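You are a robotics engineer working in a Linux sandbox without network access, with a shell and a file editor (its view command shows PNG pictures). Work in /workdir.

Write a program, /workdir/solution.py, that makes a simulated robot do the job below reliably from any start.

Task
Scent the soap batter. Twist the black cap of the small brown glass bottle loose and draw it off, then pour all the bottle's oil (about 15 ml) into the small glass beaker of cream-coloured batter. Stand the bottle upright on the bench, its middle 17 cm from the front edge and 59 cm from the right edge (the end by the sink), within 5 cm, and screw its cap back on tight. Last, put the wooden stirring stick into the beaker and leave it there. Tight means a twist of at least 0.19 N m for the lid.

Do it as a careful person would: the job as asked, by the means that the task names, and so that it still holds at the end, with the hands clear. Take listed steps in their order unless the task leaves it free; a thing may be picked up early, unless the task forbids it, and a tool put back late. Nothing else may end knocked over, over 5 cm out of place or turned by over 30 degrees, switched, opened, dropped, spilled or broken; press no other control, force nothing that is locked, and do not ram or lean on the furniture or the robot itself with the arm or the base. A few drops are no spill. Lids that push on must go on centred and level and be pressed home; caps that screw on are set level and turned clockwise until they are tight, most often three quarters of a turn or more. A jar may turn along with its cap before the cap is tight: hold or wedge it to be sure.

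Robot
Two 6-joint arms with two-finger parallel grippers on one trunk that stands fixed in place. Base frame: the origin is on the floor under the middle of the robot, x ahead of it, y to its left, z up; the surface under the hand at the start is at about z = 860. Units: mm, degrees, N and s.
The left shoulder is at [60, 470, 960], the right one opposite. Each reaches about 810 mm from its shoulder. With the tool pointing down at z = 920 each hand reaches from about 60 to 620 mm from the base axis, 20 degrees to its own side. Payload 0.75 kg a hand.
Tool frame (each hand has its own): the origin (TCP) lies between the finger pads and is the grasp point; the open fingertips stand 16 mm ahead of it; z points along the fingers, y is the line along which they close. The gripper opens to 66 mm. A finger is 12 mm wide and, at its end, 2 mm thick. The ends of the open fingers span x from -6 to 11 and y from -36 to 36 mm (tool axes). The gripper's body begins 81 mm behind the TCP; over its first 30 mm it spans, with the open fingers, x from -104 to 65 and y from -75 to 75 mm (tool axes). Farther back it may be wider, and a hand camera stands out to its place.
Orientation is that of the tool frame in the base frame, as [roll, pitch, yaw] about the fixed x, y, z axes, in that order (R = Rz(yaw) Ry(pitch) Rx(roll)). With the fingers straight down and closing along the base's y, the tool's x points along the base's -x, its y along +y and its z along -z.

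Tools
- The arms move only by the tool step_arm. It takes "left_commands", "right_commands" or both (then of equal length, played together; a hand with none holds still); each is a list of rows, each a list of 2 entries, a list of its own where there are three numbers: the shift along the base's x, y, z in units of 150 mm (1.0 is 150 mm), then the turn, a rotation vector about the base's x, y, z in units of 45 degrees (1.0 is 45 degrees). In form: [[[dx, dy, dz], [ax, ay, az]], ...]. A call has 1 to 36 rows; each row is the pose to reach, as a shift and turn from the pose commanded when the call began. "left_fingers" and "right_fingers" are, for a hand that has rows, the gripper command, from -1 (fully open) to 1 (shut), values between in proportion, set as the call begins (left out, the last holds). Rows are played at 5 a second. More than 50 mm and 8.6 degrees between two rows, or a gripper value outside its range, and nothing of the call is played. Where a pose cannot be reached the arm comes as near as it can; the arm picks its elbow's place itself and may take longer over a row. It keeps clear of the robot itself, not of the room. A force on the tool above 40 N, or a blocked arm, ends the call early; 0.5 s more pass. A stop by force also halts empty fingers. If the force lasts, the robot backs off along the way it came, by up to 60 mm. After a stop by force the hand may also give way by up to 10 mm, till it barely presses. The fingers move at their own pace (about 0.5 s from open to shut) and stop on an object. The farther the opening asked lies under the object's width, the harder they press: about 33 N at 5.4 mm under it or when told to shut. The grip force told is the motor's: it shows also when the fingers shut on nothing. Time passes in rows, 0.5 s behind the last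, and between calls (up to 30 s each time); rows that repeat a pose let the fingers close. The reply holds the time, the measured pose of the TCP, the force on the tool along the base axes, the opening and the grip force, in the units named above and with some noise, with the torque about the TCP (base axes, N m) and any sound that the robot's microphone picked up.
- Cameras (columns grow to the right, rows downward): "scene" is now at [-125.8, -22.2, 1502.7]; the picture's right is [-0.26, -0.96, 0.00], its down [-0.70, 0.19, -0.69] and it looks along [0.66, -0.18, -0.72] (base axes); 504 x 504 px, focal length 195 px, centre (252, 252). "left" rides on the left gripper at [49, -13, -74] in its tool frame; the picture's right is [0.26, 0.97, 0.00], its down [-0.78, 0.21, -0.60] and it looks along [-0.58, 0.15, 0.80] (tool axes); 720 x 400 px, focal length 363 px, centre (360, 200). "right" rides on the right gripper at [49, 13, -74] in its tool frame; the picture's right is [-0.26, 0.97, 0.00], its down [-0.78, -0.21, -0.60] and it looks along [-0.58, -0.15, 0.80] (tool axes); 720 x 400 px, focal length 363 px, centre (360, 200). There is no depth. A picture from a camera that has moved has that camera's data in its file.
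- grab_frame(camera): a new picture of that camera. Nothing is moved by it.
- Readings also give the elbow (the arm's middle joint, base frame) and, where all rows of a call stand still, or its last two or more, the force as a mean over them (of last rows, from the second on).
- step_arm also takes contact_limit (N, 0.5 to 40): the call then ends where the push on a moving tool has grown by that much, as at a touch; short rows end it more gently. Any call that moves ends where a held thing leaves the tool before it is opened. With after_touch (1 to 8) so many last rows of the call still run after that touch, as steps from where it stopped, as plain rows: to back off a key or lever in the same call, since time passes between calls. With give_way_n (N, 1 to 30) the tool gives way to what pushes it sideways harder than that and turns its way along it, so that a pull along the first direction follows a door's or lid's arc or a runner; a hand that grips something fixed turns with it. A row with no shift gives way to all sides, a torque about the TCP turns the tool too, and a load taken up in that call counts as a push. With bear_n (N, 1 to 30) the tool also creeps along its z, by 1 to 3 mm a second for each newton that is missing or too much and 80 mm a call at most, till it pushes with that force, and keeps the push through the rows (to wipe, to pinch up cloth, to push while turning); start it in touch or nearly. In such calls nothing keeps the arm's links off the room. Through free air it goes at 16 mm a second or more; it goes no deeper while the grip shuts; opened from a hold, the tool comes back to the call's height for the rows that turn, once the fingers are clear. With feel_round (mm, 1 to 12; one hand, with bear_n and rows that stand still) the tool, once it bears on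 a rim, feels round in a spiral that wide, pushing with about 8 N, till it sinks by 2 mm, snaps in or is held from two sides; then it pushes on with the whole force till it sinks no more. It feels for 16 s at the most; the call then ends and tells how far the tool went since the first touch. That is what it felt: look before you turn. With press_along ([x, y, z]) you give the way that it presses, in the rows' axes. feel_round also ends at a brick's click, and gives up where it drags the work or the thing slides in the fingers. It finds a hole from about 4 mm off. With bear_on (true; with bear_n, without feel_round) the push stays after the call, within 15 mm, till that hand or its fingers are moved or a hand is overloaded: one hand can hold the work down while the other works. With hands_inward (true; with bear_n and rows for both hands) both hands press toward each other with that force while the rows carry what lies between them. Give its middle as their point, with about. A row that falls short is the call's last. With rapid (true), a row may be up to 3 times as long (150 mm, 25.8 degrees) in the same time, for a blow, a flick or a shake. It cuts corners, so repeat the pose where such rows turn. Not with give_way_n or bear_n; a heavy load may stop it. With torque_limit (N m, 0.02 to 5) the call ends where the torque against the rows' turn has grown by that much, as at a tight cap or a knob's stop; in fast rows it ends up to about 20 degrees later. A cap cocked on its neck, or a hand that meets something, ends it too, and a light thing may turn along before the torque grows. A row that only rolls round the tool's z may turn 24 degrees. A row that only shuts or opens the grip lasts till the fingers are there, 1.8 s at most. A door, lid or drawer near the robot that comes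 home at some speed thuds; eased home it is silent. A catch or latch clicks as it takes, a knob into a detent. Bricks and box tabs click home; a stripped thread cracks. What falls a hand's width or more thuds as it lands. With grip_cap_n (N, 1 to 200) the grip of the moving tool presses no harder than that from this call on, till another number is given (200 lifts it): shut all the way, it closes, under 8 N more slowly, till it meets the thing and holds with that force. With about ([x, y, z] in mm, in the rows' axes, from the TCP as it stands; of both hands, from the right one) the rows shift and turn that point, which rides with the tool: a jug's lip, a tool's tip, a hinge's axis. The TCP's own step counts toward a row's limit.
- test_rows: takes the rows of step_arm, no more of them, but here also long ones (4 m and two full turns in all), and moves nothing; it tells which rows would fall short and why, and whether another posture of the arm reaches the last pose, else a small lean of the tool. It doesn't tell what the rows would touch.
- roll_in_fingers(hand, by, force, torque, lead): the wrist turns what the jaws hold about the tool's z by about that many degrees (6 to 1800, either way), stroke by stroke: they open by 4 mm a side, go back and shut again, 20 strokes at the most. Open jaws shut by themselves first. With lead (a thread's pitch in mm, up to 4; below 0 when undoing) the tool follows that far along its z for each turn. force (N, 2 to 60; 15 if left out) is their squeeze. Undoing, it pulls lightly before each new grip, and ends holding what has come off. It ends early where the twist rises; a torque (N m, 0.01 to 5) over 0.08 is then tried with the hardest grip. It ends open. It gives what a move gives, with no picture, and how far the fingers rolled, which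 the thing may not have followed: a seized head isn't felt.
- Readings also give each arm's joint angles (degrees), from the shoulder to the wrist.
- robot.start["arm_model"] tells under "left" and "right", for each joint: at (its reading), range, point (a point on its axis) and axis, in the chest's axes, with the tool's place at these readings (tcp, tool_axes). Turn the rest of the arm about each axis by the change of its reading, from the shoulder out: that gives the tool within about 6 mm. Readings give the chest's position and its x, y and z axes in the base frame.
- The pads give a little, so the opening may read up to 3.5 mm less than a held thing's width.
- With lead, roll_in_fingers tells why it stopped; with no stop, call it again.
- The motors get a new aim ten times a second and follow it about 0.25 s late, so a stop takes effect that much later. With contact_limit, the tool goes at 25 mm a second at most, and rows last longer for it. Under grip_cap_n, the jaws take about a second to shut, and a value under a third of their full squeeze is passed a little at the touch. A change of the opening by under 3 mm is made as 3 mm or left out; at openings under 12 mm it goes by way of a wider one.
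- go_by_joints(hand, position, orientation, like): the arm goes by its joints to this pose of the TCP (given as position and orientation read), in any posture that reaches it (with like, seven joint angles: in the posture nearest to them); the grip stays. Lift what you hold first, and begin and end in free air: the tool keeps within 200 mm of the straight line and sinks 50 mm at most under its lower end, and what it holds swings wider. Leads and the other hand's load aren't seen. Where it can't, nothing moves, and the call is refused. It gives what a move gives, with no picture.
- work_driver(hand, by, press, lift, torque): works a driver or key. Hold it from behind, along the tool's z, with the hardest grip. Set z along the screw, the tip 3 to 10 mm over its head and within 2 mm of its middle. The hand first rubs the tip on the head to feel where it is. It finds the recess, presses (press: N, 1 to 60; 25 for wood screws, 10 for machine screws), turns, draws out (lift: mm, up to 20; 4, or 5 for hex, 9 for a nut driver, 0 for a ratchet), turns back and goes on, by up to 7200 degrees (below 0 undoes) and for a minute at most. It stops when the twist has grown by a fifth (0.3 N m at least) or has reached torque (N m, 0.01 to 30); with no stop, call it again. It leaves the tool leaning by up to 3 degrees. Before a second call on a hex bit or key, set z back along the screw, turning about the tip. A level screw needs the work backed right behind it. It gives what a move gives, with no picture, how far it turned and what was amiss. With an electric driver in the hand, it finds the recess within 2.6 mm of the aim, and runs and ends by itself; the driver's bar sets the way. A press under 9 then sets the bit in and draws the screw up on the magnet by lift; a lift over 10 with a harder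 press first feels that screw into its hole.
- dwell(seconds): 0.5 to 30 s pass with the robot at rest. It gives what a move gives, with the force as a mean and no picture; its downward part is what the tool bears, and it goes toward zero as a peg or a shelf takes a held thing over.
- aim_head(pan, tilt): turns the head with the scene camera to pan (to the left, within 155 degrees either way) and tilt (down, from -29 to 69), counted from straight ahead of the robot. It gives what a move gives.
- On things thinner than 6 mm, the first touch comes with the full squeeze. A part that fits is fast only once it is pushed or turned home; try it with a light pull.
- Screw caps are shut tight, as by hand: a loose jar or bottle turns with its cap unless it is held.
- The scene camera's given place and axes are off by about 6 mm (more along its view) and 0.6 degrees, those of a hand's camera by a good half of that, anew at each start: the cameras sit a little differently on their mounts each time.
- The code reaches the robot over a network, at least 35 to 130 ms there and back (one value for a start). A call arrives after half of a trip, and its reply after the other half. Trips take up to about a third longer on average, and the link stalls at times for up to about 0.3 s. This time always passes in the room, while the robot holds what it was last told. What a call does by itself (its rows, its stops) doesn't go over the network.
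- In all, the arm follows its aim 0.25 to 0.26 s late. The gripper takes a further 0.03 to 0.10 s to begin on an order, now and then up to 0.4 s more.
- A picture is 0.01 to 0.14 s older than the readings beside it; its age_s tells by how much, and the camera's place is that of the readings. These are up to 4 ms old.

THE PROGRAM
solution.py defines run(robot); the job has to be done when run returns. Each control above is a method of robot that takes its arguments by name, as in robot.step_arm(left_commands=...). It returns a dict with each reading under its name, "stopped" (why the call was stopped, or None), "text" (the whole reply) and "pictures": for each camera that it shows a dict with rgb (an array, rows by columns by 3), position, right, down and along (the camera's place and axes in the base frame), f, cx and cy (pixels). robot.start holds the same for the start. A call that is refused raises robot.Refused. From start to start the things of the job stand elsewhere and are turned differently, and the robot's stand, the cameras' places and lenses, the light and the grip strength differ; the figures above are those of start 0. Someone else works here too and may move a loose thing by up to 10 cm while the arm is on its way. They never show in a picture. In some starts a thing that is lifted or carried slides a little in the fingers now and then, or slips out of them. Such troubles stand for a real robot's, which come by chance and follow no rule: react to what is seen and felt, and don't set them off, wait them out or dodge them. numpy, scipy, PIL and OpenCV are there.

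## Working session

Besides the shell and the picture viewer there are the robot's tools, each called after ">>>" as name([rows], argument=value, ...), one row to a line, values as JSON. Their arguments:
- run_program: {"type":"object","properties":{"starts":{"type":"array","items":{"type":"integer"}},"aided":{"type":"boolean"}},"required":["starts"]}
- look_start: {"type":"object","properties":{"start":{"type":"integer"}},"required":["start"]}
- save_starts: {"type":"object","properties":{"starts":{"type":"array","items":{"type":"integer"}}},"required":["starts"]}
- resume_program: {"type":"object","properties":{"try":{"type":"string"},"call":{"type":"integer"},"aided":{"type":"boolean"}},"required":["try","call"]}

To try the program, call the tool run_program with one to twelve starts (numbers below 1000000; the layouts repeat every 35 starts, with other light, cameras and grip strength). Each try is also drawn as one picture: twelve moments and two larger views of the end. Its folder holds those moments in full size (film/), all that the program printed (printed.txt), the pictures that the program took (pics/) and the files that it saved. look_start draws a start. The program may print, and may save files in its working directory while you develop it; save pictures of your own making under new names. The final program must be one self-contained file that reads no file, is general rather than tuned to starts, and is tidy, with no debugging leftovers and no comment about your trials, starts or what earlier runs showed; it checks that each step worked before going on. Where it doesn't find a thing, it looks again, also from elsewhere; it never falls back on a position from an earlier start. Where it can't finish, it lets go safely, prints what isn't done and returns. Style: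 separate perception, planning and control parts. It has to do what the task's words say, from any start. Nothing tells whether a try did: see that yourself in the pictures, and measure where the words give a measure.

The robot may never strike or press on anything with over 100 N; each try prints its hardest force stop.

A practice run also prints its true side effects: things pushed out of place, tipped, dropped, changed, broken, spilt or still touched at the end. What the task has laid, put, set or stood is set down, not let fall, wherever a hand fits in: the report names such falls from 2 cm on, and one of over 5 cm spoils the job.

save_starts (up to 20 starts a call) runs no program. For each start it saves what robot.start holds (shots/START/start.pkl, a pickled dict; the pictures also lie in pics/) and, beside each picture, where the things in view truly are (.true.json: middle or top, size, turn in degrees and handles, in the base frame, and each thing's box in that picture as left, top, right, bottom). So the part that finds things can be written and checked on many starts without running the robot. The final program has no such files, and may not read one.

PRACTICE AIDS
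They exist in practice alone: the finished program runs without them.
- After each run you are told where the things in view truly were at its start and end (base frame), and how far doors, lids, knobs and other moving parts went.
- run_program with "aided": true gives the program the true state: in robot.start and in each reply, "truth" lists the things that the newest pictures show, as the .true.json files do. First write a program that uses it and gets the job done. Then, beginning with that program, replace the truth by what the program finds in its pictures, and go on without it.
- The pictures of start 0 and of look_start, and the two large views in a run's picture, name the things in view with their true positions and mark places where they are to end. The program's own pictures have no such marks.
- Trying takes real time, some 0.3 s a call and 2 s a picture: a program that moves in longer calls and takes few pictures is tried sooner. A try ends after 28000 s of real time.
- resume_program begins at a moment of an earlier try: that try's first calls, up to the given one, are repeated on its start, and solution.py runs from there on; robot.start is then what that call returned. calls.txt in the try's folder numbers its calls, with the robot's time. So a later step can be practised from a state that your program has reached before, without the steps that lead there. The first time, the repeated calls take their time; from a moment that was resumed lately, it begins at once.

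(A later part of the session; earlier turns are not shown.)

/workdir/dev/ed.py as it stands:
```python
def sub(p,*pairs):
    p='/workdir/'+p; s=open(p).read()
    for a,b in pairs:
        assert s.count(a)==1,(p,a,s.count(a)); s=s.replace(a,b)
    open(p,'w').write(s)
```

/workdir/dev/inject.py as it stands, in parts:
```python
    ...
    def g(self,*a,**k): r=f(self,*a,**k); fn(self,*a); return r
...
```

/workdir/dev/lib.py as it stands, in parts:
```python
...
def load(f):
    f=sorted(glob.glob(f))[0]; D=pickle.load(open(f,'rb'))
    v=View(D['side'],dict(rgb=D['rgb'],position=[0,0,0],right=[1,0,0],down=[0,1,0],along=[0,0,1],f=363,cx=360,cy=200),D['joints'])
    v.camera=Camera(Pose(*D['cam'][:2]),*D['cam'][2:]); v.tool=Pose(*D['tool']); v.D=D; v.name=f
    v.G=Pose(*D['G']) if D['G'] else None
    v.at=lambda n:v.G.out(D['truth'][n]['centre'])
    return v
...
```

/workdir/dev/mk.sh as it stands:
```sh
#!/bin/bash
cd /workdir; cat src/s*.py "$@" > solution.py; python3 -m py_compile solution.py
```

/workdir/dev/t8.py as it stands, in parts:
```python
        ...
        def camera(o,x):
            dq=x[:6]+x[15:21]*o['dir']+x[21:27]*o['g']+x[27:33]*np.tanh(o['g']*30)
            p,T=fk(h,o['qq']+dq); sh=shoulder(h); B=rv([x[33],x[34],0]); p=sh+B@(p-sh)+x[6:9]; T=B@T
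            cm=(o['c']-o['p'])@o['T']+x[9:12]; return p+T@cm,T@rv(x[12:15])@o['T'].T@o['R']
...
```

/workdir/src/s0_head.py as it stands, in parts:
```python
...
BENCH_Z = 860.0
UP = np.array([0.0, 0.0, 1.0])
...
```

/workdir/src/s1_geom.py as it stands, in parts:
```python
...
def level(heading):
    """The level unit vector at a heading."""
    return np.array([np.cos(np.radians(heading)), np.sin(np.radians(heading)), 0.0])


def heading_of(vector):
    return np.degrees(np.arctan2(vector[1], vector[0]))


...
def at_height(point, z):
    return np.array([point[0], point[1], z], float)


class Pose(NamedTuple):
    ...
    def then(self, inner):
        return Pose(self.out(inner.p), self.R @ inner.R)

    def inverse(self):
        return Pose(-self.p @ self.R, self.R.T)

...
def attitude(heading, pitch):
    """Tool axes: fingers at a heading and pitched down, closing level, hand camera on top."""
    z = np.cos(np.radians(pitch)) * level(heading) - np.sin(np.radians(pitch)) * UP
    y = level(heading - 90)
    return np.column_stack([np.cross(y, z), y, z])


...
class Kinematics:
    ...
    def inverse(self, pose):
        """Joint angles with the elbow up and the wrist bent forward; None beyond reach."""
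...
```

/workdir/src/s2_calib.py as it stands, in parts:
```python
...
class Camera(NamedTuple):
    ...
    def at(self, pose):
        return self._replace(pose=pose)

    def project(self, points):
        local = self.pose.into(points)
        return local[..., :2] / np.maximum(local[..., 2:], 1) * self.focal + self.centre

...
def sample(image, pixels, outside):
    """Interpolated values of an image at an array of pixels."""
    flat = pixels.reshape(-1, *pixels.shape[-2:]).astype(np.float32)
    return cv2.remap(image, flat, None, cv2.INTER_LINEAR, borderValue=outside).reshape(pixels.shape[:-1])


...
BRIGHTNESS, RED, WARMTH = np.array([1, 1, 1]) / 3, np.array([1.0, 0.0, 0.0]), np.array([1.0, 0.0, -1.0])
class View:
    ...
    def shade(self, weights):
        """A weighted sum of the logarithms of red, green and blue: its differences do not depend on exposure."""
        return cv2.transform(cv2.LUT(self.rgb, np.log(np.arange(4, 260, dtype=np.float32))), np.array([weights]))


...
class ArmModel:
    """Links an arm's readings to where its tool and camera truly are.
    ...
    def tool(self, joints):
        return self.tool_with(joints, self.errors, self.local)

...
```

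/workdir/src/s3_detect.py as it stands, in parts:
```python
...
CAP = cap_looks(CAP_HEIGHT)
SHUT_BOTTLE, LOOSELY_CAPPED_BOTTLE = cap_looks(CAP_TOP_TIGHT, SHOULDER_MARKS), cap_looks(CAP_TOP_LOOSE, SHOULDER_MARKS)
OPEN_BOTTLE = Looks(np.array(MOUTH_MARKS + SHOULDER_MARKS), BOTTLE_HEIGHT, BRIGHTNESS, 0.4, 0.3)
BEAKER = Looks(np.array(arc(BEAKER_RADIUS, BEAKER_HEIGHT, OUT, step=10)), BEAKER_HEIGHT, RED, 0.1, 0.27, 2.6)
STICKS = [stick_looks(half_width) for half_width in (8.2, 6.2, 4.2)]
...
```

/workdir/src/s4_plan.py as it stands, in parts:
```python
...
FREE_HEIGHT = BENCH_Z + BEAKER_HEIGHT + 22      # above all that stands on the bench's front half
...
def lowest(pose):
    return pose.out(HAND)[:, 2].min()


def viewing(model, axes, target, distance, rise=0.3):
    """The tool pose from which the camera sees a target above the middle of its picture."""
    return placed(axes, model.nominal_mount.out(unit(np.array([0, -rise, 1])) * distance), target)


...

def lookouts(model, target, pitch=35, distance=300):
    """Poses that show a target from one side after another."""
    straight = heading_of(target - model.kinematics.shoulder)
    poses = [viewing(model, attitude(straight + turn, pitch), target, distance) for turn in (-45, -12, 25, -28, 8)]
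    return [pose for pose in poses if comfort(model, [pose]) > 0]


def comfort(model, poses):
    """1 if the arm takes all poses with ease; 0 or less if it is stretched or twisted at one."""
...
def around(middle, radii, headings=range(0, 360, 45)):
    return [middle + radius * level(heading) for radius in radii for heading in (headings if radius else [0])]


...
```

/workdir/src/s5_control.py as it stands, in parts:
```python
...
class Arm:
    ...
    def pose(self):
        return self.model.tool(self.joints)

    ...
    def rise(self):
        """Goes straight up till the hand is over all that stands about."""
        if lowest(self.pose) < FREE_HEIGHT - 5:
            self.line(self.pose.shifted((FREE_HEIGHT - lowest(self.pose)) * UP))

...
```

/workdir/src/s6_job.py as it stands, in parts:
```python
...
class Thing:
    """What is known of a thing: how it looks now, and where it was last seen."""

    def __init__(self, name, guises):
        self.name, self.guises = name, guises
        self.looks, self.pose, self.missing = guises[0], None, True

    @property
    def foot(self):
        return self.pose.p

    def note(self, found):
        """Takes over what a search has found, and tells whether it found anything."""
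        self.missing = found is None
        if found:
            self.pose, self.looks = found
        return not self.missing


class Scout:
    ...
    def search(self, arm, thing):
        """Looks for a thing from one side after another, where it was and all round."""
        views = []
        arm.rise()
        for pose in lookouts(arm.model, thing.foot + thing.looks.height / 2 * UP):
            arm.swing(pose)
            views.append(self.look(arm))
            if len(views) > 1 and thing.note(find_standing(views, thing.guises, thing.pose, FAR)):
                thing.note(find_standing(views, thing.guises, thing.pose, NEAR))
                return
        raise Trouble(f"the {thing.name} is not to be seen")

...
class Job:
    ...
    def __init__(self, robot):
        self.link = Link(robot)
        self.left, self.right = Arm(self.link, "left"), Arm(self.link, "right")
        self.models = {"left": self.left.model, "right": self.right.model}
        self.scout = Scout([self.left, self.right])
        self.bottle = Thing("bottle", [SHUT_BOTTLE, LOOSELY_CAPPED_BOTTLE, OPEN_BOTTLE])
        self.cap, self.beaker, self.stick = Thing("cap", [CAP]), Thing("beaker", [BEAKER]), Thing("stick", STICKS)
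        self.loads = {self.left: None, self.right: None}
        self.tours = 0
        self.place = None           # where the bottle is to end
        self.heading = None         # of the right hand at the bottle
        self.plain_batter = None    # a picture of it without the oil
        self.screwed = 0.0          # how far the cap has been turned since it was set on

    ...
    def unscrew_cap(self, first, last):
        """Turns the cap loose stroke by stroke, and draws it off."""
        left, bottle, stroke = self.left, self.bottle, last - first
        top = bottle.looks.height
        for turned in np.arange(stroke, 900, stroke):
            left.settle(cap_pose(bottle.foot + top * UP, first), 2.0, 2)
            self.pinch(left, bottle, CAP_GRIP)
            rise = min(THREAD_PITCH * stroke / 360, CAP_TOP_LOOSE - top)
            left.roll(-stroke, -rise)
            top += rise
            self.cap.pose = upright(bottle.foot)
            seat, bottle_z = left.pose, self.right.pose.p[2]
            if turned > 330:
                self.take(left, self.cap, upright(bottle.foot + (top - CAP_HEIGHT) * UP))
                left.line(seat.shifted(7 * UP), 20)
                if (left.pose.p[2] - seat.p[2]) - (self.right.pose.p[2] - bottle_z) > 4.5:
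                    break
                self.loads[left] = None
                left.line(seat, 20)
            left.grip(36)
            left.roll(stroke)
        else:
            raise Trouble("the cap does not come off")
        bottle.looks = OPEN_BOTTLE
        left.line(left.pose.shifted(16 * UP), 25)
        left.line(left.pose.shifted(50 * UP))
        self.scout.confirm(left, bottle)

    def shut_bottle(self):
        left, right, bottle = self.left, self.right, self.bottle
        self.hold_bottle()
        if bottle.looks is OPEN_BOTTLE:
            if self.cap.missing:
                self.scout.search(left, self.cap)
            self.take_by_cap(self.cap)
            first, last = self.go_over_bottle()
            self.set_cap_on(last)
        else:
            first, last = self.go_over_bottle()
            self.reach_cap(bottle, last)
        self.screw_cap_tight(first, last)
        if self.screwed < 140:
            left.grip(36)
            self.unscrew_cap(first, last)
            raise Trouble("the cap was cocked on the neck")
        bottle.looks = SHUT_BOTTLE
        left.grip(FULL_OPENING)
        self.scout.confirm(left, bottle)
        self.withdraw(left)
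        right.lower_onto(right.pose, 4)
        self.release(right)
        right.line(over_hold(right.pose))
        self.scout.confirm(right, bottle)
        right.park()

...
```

```bash
cd /workdir && sed -n 110,305p src/s2_calib.py; cat src/s5_control.py
```

```text
                here.append([i, j])
                there.append(np.array([i, j]) + peak - reach)
        if len(here) < 8:
            return None
        here, there = np.float32(here), np.float32(there)
        fit, agree = cv2.estimateAffine2D(here, there, ransacReprojThreshold=min(1 + reach / 12, 3), maxIters=4000)
        if fit is None or agree.sum() < 8 or np.abs(fit[:, :2] - np.eye(2)).max() > 0.25:
            return None
        agree = agree[:, 0] > 0
        return self.pixels(here[agree]), other.pixels(there[agree])


def parabola_peak(values):
    return 0.5 * (values[0] - values[2]) / min(values[0] - 2 * values[1] + values[2], -1e-9)


def slopes(function, x, step=1e-3):
    """The value of a vector function and its Jacobian."""
    value = function(x)
    return value, np.column_stack([(function(x + step * e) - value) / step for e in np.eye(len(x))])


def nudged(pose, change):
    return Pose(pose.p + change[:3], rotation(change[3:]) @ pose.R)


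# Outlines of the open fingertips in the tool's x and z: the finger beside the camera, then the other.
FINGER_OUTLINES = ([(17.0, -5.4), (9.6, 15.3), (-1.3, 15.6), (-4.0, -1.5)],
                   [(15.0, -3.7), (8.6, 16.5), (-1.5, 16.5), (-5.1, -1.3)])
BETWEEN_TIPS = np.array([4.0, 0.0, 12.0])


def see_fingertips(views, mount):
    """Where the point between the open fingertips lies in the frame of the hand's camera."""
    shades = [view.shade(BRIGHTNESS) for view in views]
    brightest = np.max([shade - np.percentile(shade, 75) for shade in shades], axis=0)
    dark = (blur(np.exp(brightest), 0.6) < 0.55).astype(np.uint8)
    distance = cv2.distanceTransform(1 - dark, cv2.DIST_L2, 5) - cv2.distanceTransform(dark, cv2.DIST_L2, 5)
    points = []
    for outline, y in zip(FINGER_OUTLINES, np.sign(mount.p[1]) * np.array([33, -33])):
        corners = np.insert(np.array(outline), 1, y, axis=1)
        points += [np.linspace(a, b, 12)[1:-1] for a, b in zip(corners, corners[1:])]
    points, distance = np.concatenate(points), blur(distance, 1)

    def misses(shift):
        pixels = views[0].camera.at(mount.shifted(shift)).project(points)
        return map_coordinates(distance, pixels.T[::-1], order=1, mode="nearest")

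    guesses = np.r_[[np.zeros(3)], 5 * np.eye(3), -5 * np.eye(3)]
    fit = min((least_squares(misses, guess, loss="soft_l1") for guess in guesses), key=lambda fit: fit.cost)
    if np.median(np.abs(fit.fun)) > 1.5 or norm(fit.x) > 20:
        return None
    return mount.shifted(fit.x).into(BETWEEN_TIPS)


class ArmModel:
    """Links an arm's readings to where its tool and camera truly are.

    errors: six joint offsets, a shift of the shoulder, a shift and a turn of the camera on its mount.
    local: further joint offsets (play and flex), as the arm's newest picture shows them.
    """

    SPREAD = np.array([0.8, 0.8, 0.8, 3, 2.5, 3, 5, 5, 5, 4, 4, 4, 0.4, 0.4, 0.4])
    LOCAL_SPREAD = np.array([0.06, 0.1, 0.12, 0.15, 0.15, 0.25])

    def __init__(self, side, nominal_mount):
        self.kinematics, self.nominal_mount = Kinematics(side), nominal_mount
        self.errors, self.local = np.zeros(15), np.zeros(6)
        self.fingertips = None

    def mount(self, errors):
        return nudged(self.nominal_mount, errors[9:])

    def fingertip_miss(self, errors):
        return self.mount(errors).into(BETWEEN_TIPS) - self.fingertips

    def tool_with(self, joints, errors, local):
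        return self.kinematics.forward(joints + errors[:6] + local).shifted(errors[6:9])

    def tool(self, joints):
        return self.tool_with(joints, self.errors, self.local)

    def joints(self, pose):
        """The readings at which the tool is at a pose; None beyond reach."""
        q = self.kinematics.inverse(pose.shifted(-self.errors[6:9]))
        return None if q is None else q - self.errors[:6] - self.local


class Survey:
    """Finds the errors of both arms from bench marks that their pictures have in common."""

    MARK_NOISE, TIP_NOISE = 0.5, 0.3        # pixels, mm

    def __init__(self, models):
        self.models = models
        self.views, self.textures, self.locals, self.ties = [], [], [], []

    def add(self, view):
        """Takes a picture in, and gives it the true poses of its camera and tool."""
        self.views.append(view)
        self.locals.append(np.zeros(6))
        self._place_views()
        self.textures.append(BenchTexture(view))
        self._tie(len(self.views) - 1, (35, 4))
        self.models[view.side].local = self.locals[-1]
        return view

    def refine(self):
        """Matches all pictures anew, now that their poses are nearly known."""
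        for index in range(1, len(self.views)):
            self._tie(index, (4,) if self.views[index].ties else (35, 4))

    def _tie(self, index, reaches):
        view = self.views[index]
        for reach in reaches:
            texture = self._texture(index)
            self.ties = [tie for tie in self.ties if tie[1] != index]
            for other in self._partners(index):
                pairs = self._texture(other).match(texture, reach)
                if pairs is not None:
                    self.ties.append((other, index, *pairs))
            view.ties = sum(len(tie[2]) for tie in self.ties if tie[1] == index)
            self._adjust()

    def _texture(self, index):
        """A picture's bench texture, drawn anew if its camera has been placed elsewhere since."""
        shift, turn = self.textures[index].camera.pose.step_to(self.views[index].camera.pose)
        if norm(shift) + 5 * norm(turn) > 0.7:
            self.textures[index] = BenchTexture(self.views[index])
        return self.textures[index]

    def _partners(self, index):
        """The earlier pictures that share most of the bench with this one, some from either hand."""
        shared = [(texture.mask & self.textures[index].mask).sum() for texture in self.textures[:index]]
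        ranked = [k for k in np.argsort(shared)[::-1] if shared[k] > 2500]
        return [k for side in self.models for k in [k for k in ranked if self.views[k].side == side][:2]]

    def _place_views(self):
        for view, local in zip(self.views, self.locals):
            model = self.models[view.side]
            view.tool = model.tool_with(view.joints, model.errors, local)
            view.camera = view.camera.at(view.tool.then(model.mount(model.errors)))

    def _adjust(self):
        """Robust least squares over the errors of both arms and of each picture."""
        prior = np.r_[np.tile(ArmModel.SPREAD, 2), np.tile(ArmModel.LOCAL_SPREAD, len(self.views))] ** -2.0
        x = np.concatenate([model.errors for model in self.models.values()] + self.locals)
        for _ in range(5):
            misses, jacobian = self._linearise(x)
            step, weight = np.zeros(len(x)), np.ones(len(misses))
            for _ in range(4):
                weighted = jacobian.T * weight
                step = -np.linalg.solve(weighted @ jacobian + np.diag(prior), weighted @ misses + prior * x)
                weight = 1 / (1 + (misses + jacobian @ step) ** 2 / 2)
            x = x + step
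            for k, model in enumerate(self.models.values()):
                model.errors = x[15 * k:15 * k + 15]
            self.locals = list(x[30:].reshape(-1, 6))
            self._place_views()
            if np.abs(step).max() < 0.7:
                break

    def _linearise(self, x):
        """The misses of all that was seen, in units of their noise, and their Jacobian."""
        arm_columns = {side: 15 * k + np.arange(15) for k, side in enumerate(self.models)}
        moves = np.zeros((len(self.views), 6, len(x)))
        for k, view in enumerate(self.views):
            columns = np.r_[arm_columns[view.side], 30 + 6 * k + np.arange(6)]
            moves[k][:, columns] = self._camera_slopes(view, x[columns])
        parts = [(np.zeros(0), np.zeros((0, len(x))))]
        for a, b, pixels_a, pixels_b in self.ties:
            one, two = self.views[a].camera, self.views[b].camera

            def transfer(change):
                marks = one.at(nudged(one.pose, change[:6])).on_level(pixels_a, BENCH_Z)
                return (two.at(nudged(two.pose, change[6:])).project(marks) - pixels_b).ravel() / self.MARK_NOISE

            misses, jacobian = slopes(transfer, np.zeros(12))
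            parts.append((misses, jacobian @ np.r_[moves[a], moves[b]]))
        for side, model in self.models.items():
            if model.fingertips is not None:
                misses, jacobian = slopes(lambda errors: model.fingertip_miss(errors) / self.TIP_NOISE, model.errors)
                parts.append((misses, jacobian @ np.eye(len(x))[arm_columns[side]]))
        return [np.concatenate(part) for part in zip(*parts)]

    def _camera_slopes(self, view, x):
        model = self.models[view.side]

        def offset(y):
            pose = model.tool_with(view.joints, y[:15], y[15:]).then(model.mount(y[:15]))
            turn = pose.R @ view.camera.pose.R.T
            return np.r_[pose.p, np.degrees([turn[2, 1], turn[0, 2], turn[1, 0]])]

        return slopes(offset, x)[1]


# ======================================================================== control

STRETCHED = 45.0        # the elbow's angle below which an arm counts as stretched


class Stopped(Trouble):
    """A move was cut short."""


class Link:
    """The robot's calls, and its newest readings."""

    def __init__(self, robot):
        self.robot, self.readings = robot, dict(robot.start)

    def call(self, name, **arguments):
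        try:
            reply = getattr(self.robot, name)(**arguments)
        except self.robot.Refused as refusal:
            raise Trouble(f"{name} was refused: {refusal}") from refusal
        self.readings.update(reply)
        return reply


class Arm:
    """Moves one arm to true poses, making up for the sag and friction of its soft joints."""

    def __init__(self, link, side):
        self.link, self.side = link, side
        mount = self._reported().inverse().then(Camera.of(link.readings["pictures"][side]).pose)
        self.model = ArmModel(side, mount)
        self.kinematics = self.model.kinematics
        self.order, self.order_sure = self._reported(), False
        self.trim = np.zeros((2, 6))

    def reading(self, name):
        return self.link.readings[f"{self.side}_{name}"]

    def _reported(self):
        axes = Rotation.from_euler("xyz", self.reading("orientation"), degrees=True).as_matrix()
        return Pose(np.array(self.reading("position"), float), axes)

    @property
    def joints(self):
        return self.kinematics.inverse(self._reported())

    @property
    def pose(self):
        return self.model.tool(self.joints)

    @property
    def opening(self):
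        return self.reading("grip_width")

    def picture(self):
        reply = self.link.call("grab_frame", camera=self.side)
        return View(self.side, reply["pictures"][self.side], self.joints)

    def _fix_order(self):
        """Reckons the commanded pose from the joints, and makes sure of it by commanding it where that is allowed."""
        self.order = self.kinematics.forward(self._order_for(self.joints, 0))
        angles = Rotation.from_matrix(self.order.R).as_euler("xyz", degrees=True)
        try:
            self.link.call("go_by_joints", hand=self.side, position=self.order.p.tolist(),
                           orientation=angles.tolist(), like=self.reading("joint angles"))
            self.order_sure = True
        except Trouble:
            self.order_sure = False

    def _order_for(self, q, sense):
        """The command that brings the joints to q while they move in the given senses (0: at rest)."""
        elbow, wrist, tool = self.kinematics.chain(q)
        outward = level(self.kinematics.sign * q[0])
        load = (wrist + tool.p) / 2
        at_shoulder, at_elbow = (load - self.kinematics.shoulder) @ outward / 1000, (load - elbow) @ outward / 1000
        sag = np.array([0, 2.7 * at_shoulder, 1.3 * at_elbow, 0, 0, 0])
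        friction = np.array([0.2, 0.3 + 1.9 * at_shoulder, 0.62, 0.27, 0.33, 0.28])
        return q - sag + sense * friction + (self.trim[0] * (1 - sense) + self.trim[1] * (1 + sense)) / 2

    def _rows(self, orders):
        steps = map(self.order.step_to, orders)
        return {f"{self.side}_commands": [[(shift / 150).tolist(), (turn / 45).tolist()] for shift, turn in steps]}

    def _play(self, orders, **options):
        """Plays commanded poses as rows."""
        poses, last = [], self.order
        for order in orders:
            shift, turn = last.step_to(order)
            parts = int(max(norm(shift) / 45, norm(turn) / 8)) + 1
            poses += [last.towards(order, (k + 1) / parts) for k in range(parts)]
            last = order
        for start in range(0, len(poses), 36):
            part = poses[start:start + 36]
            reply = self.link.call("step_arm", **self._rows(part), **options)
            self.order = part[-1]
            if reply["stopped"] or "out of reach" in reply["text"]:
                self._fix_order()
                raise Stopped(f"the {self.side} arm was stopped: {reply['stopped'] or 'out of reach'}")

    def may_go(self, poses):
        """Whether the robot, which keeps its arms apart by their readings, would take these poses."""
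        orders = [self.kinematics.forward(self._order_for(self._joints_at(pose), 0)) for pose in poses]
        return "fall short" not in self.link.call("test_rows", **self._rows(orders))["text"]

    def follow(self, path, learn=0.0, resumes=2):
        """Leads the joints along a path and leaves them at rest at its end."""
        if not self.order_sure:
            self._fix_order()
        anchor, sense, orders = self.joints, np.zeros(6), []
        for q in path:
            moving = np.abs(q - anchor) > 0.04
            sense, anchor = np.where(moving, np.sign(q - anchor), sense), np.where(moving, q, anchor)
            orders.append(self._order_for(q, sense))
        orders += [orders[-1], self._order_for(path[-1], 0)]
        try:
            self._play([self.kinematics.forward(q) for q in orders])
        except Stopped as stop:
            # In a stretched arm the joints' friction alone can read as a large force.
            if not resumes or "force" not in str(stop) or self.joints[2] > STRETCHED:
                raise
            nearest = norm(np.array(path) - self.joints).argmin()
            return self.follow(list(np.repeat(path[nearest:], 2, axis=0)), resumes=resumes - 1)
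        lag = np.clip(path[-1] - self.joints, -0.6, 0.6)
        self.trim += learn * lag * np.array([sense < 0, sense > 0])

    def _joints_at(self, pose):
        q = self.model.joints(pose)
        if q is None:
            raise Trouble(f"a place is beyond the {self.side} arm's reach")
        return q

    def _shares(self, pose, speed):
        """Eased shares of the way to a pose, one for each row."""
        shift, turn = self.pose.step_to(pose)
        rows = int(max(norm(shift), 5 * norm(turn)) / (speed / 5)) + 2
        return (1 - np.cos(np.linspace(0, np.pi, rows + 1)[1:])) / 2

    def swing(self, pose, speed=130):
        """Goes to a pose with all joints turning evenly, the hand never lower than at either end."""
        start, end = self.joints, self._joints_at(pose)
        floor, path = min(lowest(self.pose), lowest(pose)), []
        for share in self._shares(pose, speed):
            q = start + share * (end - start)
            tool = self.model.tool(q)
            raised = self.model.joints(tool.shifted(max(floor - lowest(tool), 0) * UP))
            path.append(q if raised is None else raised)
        self.follow(path)

    def line(self, pose, speed=80, **options):
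        """Goes to a pose in a straight line."""
        start = self.pose
        self.through([start.towards(pose, share) for share in self._shares(pose, speed)], **options)

    def through(self, poses, **options):
        self.follow([self._joints_at(pose) for pose in poses], **options)

    def settle(self, pose, tolerance=0.8, tries=4):
        """Corrects the arm till it is at a nearby pose."""
        for _ in range(tries):
            shift, turn = self.pose.step_to(pose)
            if max(norm(shift), 1.5 * norm(turn)) < tolerance:
                break
            self.line(pose, 40, learn=0.7)

    def lower_onto(self, pose, most):
        """Goes down to a pose and on below it, till something bears the hand or its load."""
        for depth in np.arange(4, most + 4, 3):
            self.line(pose.shifted(-depth * UP), 12)
            if self.pose.p[2] - (pose.p[2] - depth) > 3:
                self.lean(-UP, 0.5)
                return True
        return False

    def lean(self, direction, share):
        """Takes up a share of the joints' friction, so that the hand yields easily in one direction."""
        sense = np.clip((self._joints_at(self.pose.shifted(direction)) - self.joints) / 0.03, -1, 1)
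        self._play([self.kinematics.forward(self._order_for(self.joints, share * sense))] * 2)

    def roll(self, angle, advance=0.0, speed=60):
        """Turns the last joint alone about the tool's z, advancing along it. Returns the twist felt then."""
        axis, rows = self.order.R[:, 2], int(abs(angle) / (speed / 5)) + 1
        end = self.order.turned(angle * axis, self.order.p).shifted(advance * axis)
        self._play([self.order.towards(end, (k + 1) / rows) for k in range(rows)] + [end] * 3)
        return -np.dot(self.reading("ft_torque"), axis)

    def grip(self, opening, force=200):
        """Sets the fingers; on a thing they stop and hold it with no more than the force."""
        command = float(np.clip(1 - 2 * opening / FULL_OPENING, -1, 1))
        self._play([self.order] * 3, grip_cap_n=force, **{f"{self.side}_fingers": command})
        return self.opening

    def rise(self):
        """Goes straight up till the hand is over all that stands about."""
        if lowest(self.pose) < FREE_HEIGHT - 5:
            self.line(self.pose.shifted((FREE_HEIGHT - lowest(self.pose)) * UP))

    def park(self):
        self.rise()
        self.swing(PARKED[self.side])
```

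```bash
cd /workdir/dev && cat > u30.py <<'E'
from lib import *
def mask(side):
    vs=[load(f) for f in sorted(glob.glob(f'/workdir/runs/033_start2012/v0*_{side[0]}_look_round.pkl'))]
    sh=[v.shade(BRIGHTNESS) for v in vs]; b=np.max([s-np.percentile(s,75) for s in sh],0)
    v=vs[-1]; return (np.exp(b)>0.55).astype(np.float32), v.tool.inverse().then(v.camera.pose), v.camera
M={s:mask(s) for s in ('left','right')}
cv2.imwrite('/workdir/v/b.png',np.hstack([M[s][0] for s in M])*255)
def cover(side,poses,foot,looks):
    m,mount,cam=M[side]; n=0
    for p in poses:
        c=cam.at(p.then(mount)); b,r,h=looks.marks.T[:3]
        hd=heading_of(c.pose.p-foot)
        pts=foot+np.array([(rr+3)*level(hd+bb)+hh*UP for bb,rr,hh in zip(b,r,h)])
        n+=sample(m,c.project(pts)[None],0).mean()>0.9
    return n
def trial(name,fn):
    out=[]
    for side,looks,homes in (('right',SHUT_BOTTLE,[(380,190),(330,120),(370,70),(420,20),(330,-20)]),('right',BEAKER,[(380,-60),(330,-150),(420,-100),(400,50)]),
                             ('left',BEAKER,[(380,-60),(330,-150),(420,-100),(400,50)]),('left',CAP,[(380,250),(330,200),(400,320)]),('left',SHUT_BOTTLE,[(370,70)])):
        model=ArmModel(side,M[side][1]); res=[]; ns=[]
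        for h in homes:
            f=at_height(h,BENCH_Z); poses=fn(model,f+looks.height/2*UP); ns.append(len(poses))
            res+=[cover(side,poses,g,looks) for g in around(f,(0,50,105),range(0,360,15)) if g[0]>230]
        res=np.array(res); out.append(f'{side[0]} h{looks.height:.0f} n{ns} 0:{np.mean(res==0):.2f} 1:{np.mean(res==1):.2f}')
    print(name,' | '.join(out))
def mk(spec,pitch=35,distance=300):
    def fn(model,target):
        st=heading_of(target-model.kinematics.shoulder)
        ps=[viewing(model,attitude(st+t,pitch+dp),target,distance+dd,r) for t,r,dp,dd in spec]
        return [p for p in ps if comfort(model,[p])>0]
    return fn
if __name__=='__main__':
    trial('now',lookouts)
    for r in (0.3,0.2,0.1,0): trial(f'rise{r}',mk([(t,r,0,0) for t in (-45,-12,25,-28,8)]))
    trial('mix',mk([(-45,.3,0,0),(-12,.3,0,0),(25,.3,0,0),(-28,.05,-10,0),(8,.05,-10,0)]))
    trial('mix2',mk([(-45,.3,0,0),(-12,.3,0,0),(25,.3,0,0),(-45,.05,-12,0),(-12,.05,-12,0),(25,.05,-12,0)]))
    trial('mix3',mk([(-45,.3,0,0),(-12,.3,0,0),(25,.3,0,0),(-45,.0,-15,0),(-12,.0,-15,0),(25,.0,-15,0)]))
E
python3 u30.py
```

```text
now r h83 n[5, 5, 5, 5, 5] 0:0.12 1:0.14 | r h95 n[5, 5, 5, 5] 0:0.33 1:0.11 | l h95 n[5, 5, 5, 5] 0:0.36 1:0.11 | l h18 n[5, 5, 5] 0:0.04 1:0.08 | l h83 n[5] 0:0.14 1:0.14
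rise0.3 r h83 n[5, 5, 5, 5, 5] 0:0.12 1:0.14 | r h95 n[5, 5, 5, 5] 0:0.33 1:0.11 | l h95 n[5, 5, 5, 5] 0:0.36 1:0.11 | l h18 n[5, 5, 5] 0:0.04 1:0.08 | l h83 n[5] 0:0.14 1:0.14
rise0.2 r h83 n[5, 5, 5, 5, 5] 0:0.03 1:0.09 | r h95 n[5, 5, 5, 5] 0:0.13 1:0.10 | l h95 n[5, 5, 5, 5] 0:0.18 1:0.08 | l h18 n[5, 5, 5] 0:0.00 1:0.02 | l h83 n[5] 0:0.06 1:0.08
rise0.1 r h83 n[4, 5, 5, 5, 5] 0:0.00 1:0.04 | r h95 n[5, 5, 5, 5] 0:0.02 1:0.21 | l h95 n[5, 4, 4, 5] 0:0.12 1:0.12 | l h18 n[5, 5, 5] 0:0.00 1:0.04 | l h83 n[5] 0:0.00 1:0.04
rise0 r h83 n[3, 5, 5, 5, 5] 0:0.02 1:0.05 | r h95 n[5, 5, 5, 5] 0:0.07 1:0.16 | l h95 n[5, 4, 4, 5] 0:0.06 1:0.14 | l h18 n[5, 5, 5] 0:0.00 1:0.02 | l h83 n[5] 0:0.00 1:0.04
mix r h83 n[5, 5, 5, 5, 5] 0:0.00 1:0.05 | r h95 n[5, 5, 5, 5] 0:0.04 1:0.08 | l h95 n[5, 5, 5, 5] 0:0.07 1:0.10 | l h18 n[5, 5, 5] 0:0.01 1:0.04 | l h83 n[5] 0:0.04 1:0.04
mix2 r h83 n[6, 6, 6, 6, 6] 0:0.00 1:0.03 | r h95 n[6, 6, 6, 6] 0:0.00 1:0.08 | l h95 n[6, 6, 6, 6] 0:0.02 1:0.11 | l h18 n[6, 6, 6] 0:0.00 1:0.03 | l h83 n[6] 0:0.00 1:0.06
mix3 r h83 n[6, 6, 6, 6, 6] 0:0.00 1:0.03 | r h95 n[6, 6, 6, 6] 0:0.00 1:0.09 | l h95 n[6, 6, 6, 6] 0:0.03 1:0.11 | l h18 n[6, 6, 6] 0:0.00 1:0.03 | l h83 n[6] 0:0.00 1:0.04[ WARN:0@0.996] global loadsave.cpp:1063 imwrite_ Unsupported depth image for selected encoder is fallbacked to CV_8U.
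```

```bash
cd /workdir/dev && cat > u31.py <<'E'
from u30 import *
cases=[]
for side,looks,homes in (('right',SHUT_BOTTLE,[(380,190),(330,120),(370,70),(420,20),(330,-20)]),('right',BEAKER,[(380,-60),(330,-150),(420,-100),(400,50)]),
    ('left',BEAKER,[(380,-60),(330,-150),(420,-100),(400,50)]),('left',CAP,[(380,250),(330,200),(400,320)]),('left',SHUT_BOTTLE,[(370,70)])):
    for h in homes: cases.append((side,looks,at_height(h,BENCH_Z),ArmModel(side,M[side][1])))
def vec(spec):
    out=[];low=999
    for side,looks,f,model in cases:
        ps=mk([spec])(model,f+looks.height/2*UP)
        if ps: low=min(low,lowest(ps[0])-FREE_HEIGHT)
        out+=[cover(side,ps,g,looks) for g in around(f,(50,105),range(0,360,30)) if g[0]>230]
    return np.array(out),low
base=sum(vec((t,.3,0,0))[0] for t in (-45,-12)); print('low now',[vec((t,.3,0,0))[1] for t in (-45,-12)])
opts={s:vec(s) for s in product((-45,-28,-12,8,25),(0.3,0.15,0.0),(0,-12),(0,60,110))}
cost=lambda n:3*np.mean(n==0)+np.mean(n==1)
for k in range(5):
    r=sorted((cost(base+v),s,l) for s,(v,l) in opts.items() if l>0)[:4]; print(r)
    base=base+opts[r[0][1]][0]; print(k,np.mean(base==0),np.mean(base==1))
E
python3 u31.py 2>&1 | tail -12
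```

```text
[ WARN:0@0.637] global loadsave.cpp:1063 imwrite_ Unsupported depth image for selected encoder is fallbacked to CV_8U.
low now [np.float64(26.026730702119153), np.float64(26.026730702119153)]
[(np.float64(0.43920595533498763), (25, 0.15, 0, 110), np.float64(143.5140468943855)), (np.float64(0.4441687344913151), (-28, 0.0, -12, 110), np.float64(110.35693212228011)), (np.float64(0.4466501240694789), (25, 0.15, -12, 110), np.float64(77.14928906321234)), (np.float64(0.4491315136476427), (-12, 0.0, 0, 110), np.float64(165.70901096093144))]
0 0.022332506203473945 0.37220843672456577
[(np.float64(0.04962779156327544), (-28, 0.0, -12, 110), np.float64(110.35693212228011)), (np.float64(0.05459057071960298), (-28, 0.15, 0, 110), np.float64(143.5140468943855)), (np.float64(0.05955334987593052), (-28, 0.15, -12, 110), np.float64(77.14928906321234)), (np.float64(0.062034739454094295), (-45, 0.15, -12, 110), np.float64(77.14928906321234))]
1 0.0 0.04962779156327544
[(np.float64(0.01488833746898263), (-45, 0.15, -12, 110), np.float64(77.14928906321234)), (np.float64(0.01488833746898263), (-28, 0.15, -12, 110), np.float64(77.14928906321234)), (np.float64(0.01488833746898263), (-28, 0.15, 0, 110), np.float64(143.5140468943855)), (np.float64(0.017369727047146403), (-45, 0.0, -12, 110), np.float64(110.35693212228011))]
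2 0.0 0.01488833746898263
[(np.float64(0.0), (8, 0.15, -12, 60), np.float64(39.0751022368911)), (np.float64(0.0), (8, 0.15, -12, 110), np.float64(104.08797846463472)), (np.float64(0.0), (8, 0.15, 0, 110), np.float64(143.5140468943855)), (np.float64(0.0), (25, 0.0, -12, 110), np.float64(110.35693212228011))]
3 0.0 0.0
[(np.float64(0.0), (-45, 0.0, -12, 0), np.float64(17.68435345437956)), (np.float64(0.0), (-45, 0.0, -12, 60), np.float64(68.2330327277798)), (np.float64(0.0), (-45, 0.0, -12, 110), np.float64(110.35693212228011)), (np.float64(0.0), (-45, 0.0, 0, 0), np.float64(63.27985755123518))]
4 0.0 0.0
```

```bash
cd /workdir && cat > /tmp/e.py <<'E'
exec(open('dev/ed.py').read())
sub('src/s4_plan.py',
('''def lookouts(model, target, pitch=35, distance=300):
    """Poses that show a target from one side after another."""
    straight = heading_of(target - model.kinematics.shoulder)
    poses = [viewing(model, attitude(straight + turn, pitch), target, distance) for turn in (-45, -12, 25, -28, 8)]
''','''def lookouts(model, target, pitch=35, distance=300, rise=0.3):
    """Poses that show a target from one side after another."""
    headings = heading_of(target - model.kinematics.shoulder) + np.array([-45, -12, 25, -28, 8])
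    poses = [viewing(model, attitude(heading, pitch), target, distance, rise) for heading in headings]
'''))
sub('src/s6_job.py',
('''        """Looks for a thing from one side after another, where it was and all round."""
        views = []
        arm.rise()
        for pose in lookouts(arm.model, thing.foot + thing.looks.height / 2 * UP):
''','''        """Looks for a thing from one side after another: where it was, then all round from farther off."""
        views, middle = [], thing.foot + thing.looks.height / 2 * UP
        arm.rise()
        for pose in lookouts(arm.model, middle)[:2] + lookouts(arm.model, middle, distance=390, rise=0.12):
'''),
('''    """What is known of a thing: how it looks now, and where it was last seen."""''',
 '''    """What is known of a thing: the looks it may have, those it has now, and where it was last seen."""'''),
('''        self.bottle = Thing("bottle", [SHUT_BOTTLE, LOOSELY_CAPPED_BOTTLE, OPEN_BOTTLE])
        self.cap, self.beaker, self.stick = Thing("cap", [CAP]), Thing("beaker", [BEAKER]), Thing("stick", STICKS)
''','''        self.bottle, self.cap = Thing("bottle", [SHUT_BOTTLE]), Thing("cap", [CAP])
        self.beaker, self.stick = Thing("beaker", [BEAKER]), Thing("stick", STICKS)
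'''),
('''        top = bottle.looks.height
        for turned''','''        top, bottle.guises = bottle.looks.height, [SHUT_BOTTLE, LOOSELY_CAPPED_BOTTLE, OPEN_BOTTLE]
        for turned'''),
('''        bottle.looks = SHUT_BOTTLE
''','''        bottle.looks, bottle.guises = SHUT_BOTTLE, [SHUT_BOTTLE]
'''))
E
python3 /tmp/e.py && cat > dev/inject_plan.txt <<'E'
{2012:{'carry_bottle':[50,85,0],'cocked':1,'drop_stick_take_stick':100},
 2013:{'beaker':[-55,85,0],'cap':[-70,70,0],'beaker2':[-90,40,0]},
 2014:{'beaker':[0,100,0],'cap':[90,0,0],'beaker2':[70,-70,0],'carry_after':[60,-30,0]},
 2015:{'carry_bottle':[-20,95,0],'beaker':[-100,0,0],'cap':[0,100,0],'beaker2':[0,-100,0]}}
E
dev/mk.sh dev/harness.py dev/inject.py; cat dev/harness.py; python3 - <<'E'
import json,glob
for s in (2012,2013,2014,2015):
    l=s%35
    for f in glob.glob(f'/workdir/shots/{l}/*scene*.true.json')+glob.glob(f'/workdir/shots/{l}/pics/*scene*.true.json'):
        d=json.load(open(f)); d=d if isinstance(d,list) else d.get('things',d)
        print(s,l,str(d)[:100]); break
E
```

```text
# ---- development harness
import pickle,time,sys,traceback
np.set_printoptions(precision=1,suppress=True,linewidth=220)
class D: n=0; calls=0; G=None; truth={}; step=''; job=None; log=None
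def LOG(*a): print(*a,file=D.log,flush=True)
def short(x):
    if isinstance(x,Pose): return f'Pose({x.p},{x.R[:,2]*57.3})'
    if isinstance(x,(float,np.floating)): return f'{x:.2f}'
    if isinstance(x,(tuple,list)): return '('+', '.join(map(short,x))+')'
    return str(x)
def tr(name):
    t=D.truth.get(name)
    return None if t is None else (D.G.out(t['centre']) if D.G else np.array(t['centre']))
def tline(*names): return ' '.join(f"{n[:3]}{tr(n)}y{D.truth[n].get('yaw')}t{D.truth[n].get('tilt')}" for n in names if n in D.truth)
_call=Link.call
def call(self,name,**a):
    r=_call(self,name,**a); D.calls+=1; fresh=[]
    for t in r.get('truth',[]):
        o=D.truth.get(t['name'])
        if o and 'centre' in t and t['name'] not in('oil dropper bottle','lid','stirring stick','soap mould') and norm(np.subtract(t['centre'],o['centre']))>3: print('MOVED',D.step,D.calls,t['name'],o['centre'],t['centre'])
        D.truth[t['name']]=t
    extra=[l for l in r['text'].split('\n') if l and not l.startswith(('left_','right_','time_s','chest','head','left joints','right joints')) and not (l.startswith('stops so far') and len(l)<45)]
    if name=='step_arm':
        h='left' if 'left_commands' in a else 'right'; arm=getattr(D.job,h)
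        LOG(D.calls,r['time_s'],sys._getframe(2).f_code.co_name,h[0],arm.pose.p,round(heading_of(arm.pose.R[:,0])),'F',r[h+'_contact_force'],'Tz',r[h+'_ft_torque'][2],'w',r[h+'_grip_width'],*extra)
    if name=='test_rows': LOG('test',r['text'][:200])
    elif name!='grab_frame' and (extra or r['stopped']): print('TEXT',D.step,D.calls,name,str(extra)[:300])
    if name=='go_by_joints': LOG(D.calls,'fix',a['hand'],getattr(D.job,a['hand']).pose.p,r['time_s'])
    return r
Link.call=call
def keep(v,arm):
    D.n+=1; v.name=f'v{D.n:03d}_{v.side[0]}_{D.step}'; v.opening=arm.opening; v.truth=dict(D.truth); v.call=D.calls; D.views.append(v)
    if v.tool is None: v.tool=arm.pose; v.camera=v.camera.at(v.tool.then(arm.model.mount(arm.model.errors)))
_pic=Arm.picture
def picture(self): v=_pic(self); keep(v,self); return v
Arm.picture=picture
_add=Survey.add
def add(self,v):
    if not hasattr(v,'name'): keep(v,getattr(D.job,v.side))
    _add(self,v); LOG('   ',v.name,'ties',v.ties,tline('oil dropper bottle','lid') if 'stick' not in D.step else tline('stirring stick'))
    if D.G is not None: dump(v)
    return v
Survey.add=add
def dump(v):
    pickle.dump(dict(side=v.side,rgb=v.rgb.astype(np.uint8),cam=(*v.camera.pose,v.camera.focal,v.camera.centre),tool=tuple(v.tool),joints=v.joints,opening=v.opening,truth=v.truth,G=D.G and tuple(D.G),ties=v.ties,call=v.call),open(v.name+'.pkl','wb')); v.dumped=True
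_refine=Survey.refine
def refine(self):
    _refine(self)
    if D.truth:
        sys.path.insert(0,'/workdir/dev'); import bmap
        M,K,KP=pickle.load(open('/workdir/dev/map.pkl','rb')); off=bmap.offset(D.truth.values()); A=[];B=[]
        for v in self.views[2::3]:
            x,idx,u=bmap.locate(dict(rgb=v.rgb,f=v.camera.focal,cx=360,cy=200),v.camera.pose.p-off,v.camera.pose.R,M,K,KP,passes=(25,4))
            if len(idx)>15: A.append(KP[idx]+off[:2]); B.append(v.camera.on_level(u,860)[:,:2])
        A,B=np.concatenate(A),np.concatenate(B); a,b=A-A.mean(0),B-B.mean(0)
        th=np.degrees(np.arctan2((a[:,0]*b[:,1]-a[:,1]*b[:,0]).sum(),(a*b).sum())); R=rotation([0,0,th])
        D.G=Pose(np.r_[B.mean(0),0]-R@np.r_[A.mean(0),0],R)
        LOG('gauge',th.round(2),D.G.out([350,100,0])-[350,100,0],'scale',np.sqrt((b**2).sum()/(a**2).sum()).round(4))
    else: D.G=upright([0,0,0])
    LOG('ties',[v.ties for v in self.views])
    for h,m in self.models.items(): LOG(h,m.errors,m.fingertips)
    for v in self.views: dump(v)
Survey.refine=refine
def lname(l):
    for n in('CAP','SHUT_BOTTLE','LOOSELY_CAPPED_BOTTLE','OPEN_BOTTLE','BEAKER'):
        if globals()[n] is l: return n[:5]
    return f'stick{l.marks[0,1]}' if l.height>150 else 'learnt'
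TRUE={'CAP':('lid',9),'SHUT_':('lid',74),'LOOSE':('lid',78),'OPEN_':('oil dropper bottle',40),'learn':('oil dropper bottle',40),'BEAKE':('batter beaker',47.5),'stick':('stirring stick',95)}
_locate=locate
def locate(views,looks,guess,freedoms,stiffness=0.0):
    p,m=_locate(views,looks,guess,freedoms,stiffness); n=lname(looks); name,h=TRUE[n[:5]]; t=tr(name) if D.aided else None
    LOG('      loc',n,len(views),'r%.0f'%norm(np.array(freedoms)[0,:3]),'f%d'%len(freedoms),'m%.2f'%m,p.p,p.R[:2,2]*57.3,'' if t is None else f'err{p.out(h*UP)-t}')
    return p,m
def traced(name):
    f=globals()[name]
    def g(*a,**k):
        r=f(*a,**k); LOG('     ',name,short(r))
        if name=='find_in_hand' and r is not a[2]: print('SLID',D.step,D.calls,lname(a[1]),r.p-a[2].p,round(angle_between(r.R[:,2],a[2].R[:,2]),1))
        return r
    globals()[name]=g
for n in('find_place','find_in_hand','oil_has_come','stick_has_come','plan_cap_spot','plan_stand','stands_in'): traced(n)
def wrap_step(n):
    f=getattr(Job,n)
    def g(self,*a,**k):
        old=D.step; c0=D.calls; D.step=n; LOG('==',n,D.calls)
        try: r=f(self,*a,**k)
        except Trouble as e: LOG('!!',n,e); print('in',n,D.calls,end=': '); raise
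        finally: D.step=old
        if n=='set_cap_on': print('set on in',D.calls-c0,'calls, off',(self.bottle.foot-D.mouth)[:2])
        if n=='screw_cap_tight': print('tight',self.screwed,self.left.reading('ft_torque')[2],a[1]-a[0])
        return r
    setattr(Job,n,g)
for n in 'look_round hold_bottle open_bottle put_cap_aside pour stand_bottle shut_bottle set_cap_on screw_cap_tight take_stick put_stick check_bottle regroup bring_bottle let_go'.split(): wrap_step(n)
_spiral=spiral
def spiral(m,r): D.mouth=m; return _spiral(m,r)
_init=Job.__init__
def init(self,robot): D.job=self; _init(self,robot)
Job.__init__=init
_run=run
def run(robot):
    D.log=open('log.txt','w'); D.views=[]; D.truth={t['name']:t for t in robot.start.get('truth',[])}; D.aided=bool(D.truth); t0=time.process_time()
    try: _run(robot)
    except Exception: print('CRASH',D.calls,traceback.format_exc()[-500:]); LOG(traceback.format_exc())
    print('cpu',round(time.process_time()-t0),'calls',D.calls)
    for v in D.views:
        if not hasattr(v,'dumped'): dump(v)
2012 17 [{'name': 'oil dropper bottle', 'centre': [380.0, 190.0, 900.0], 'size': [32.0, 32.0, 80.0], 'yaw': 
2013 18 [{'name': 'oil dropper bottle', 'centre': [330.0, 140.0, 900.0], 'size': [32.0, 32.0, 80.0], 'yaw': 
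2014 19 [{'name': 'oil dropper bottle', 'centre': [330.0, 190.0, 900.0], 'size': [32.0, 32.0, 80.0], 'yaw': 
2015 20 [{'name': 'oil dropper bottle', 'centre': [330.0, 90.0, 900.0], 'size': [32.0, 32.0, 80.0], 'yaw': -
```

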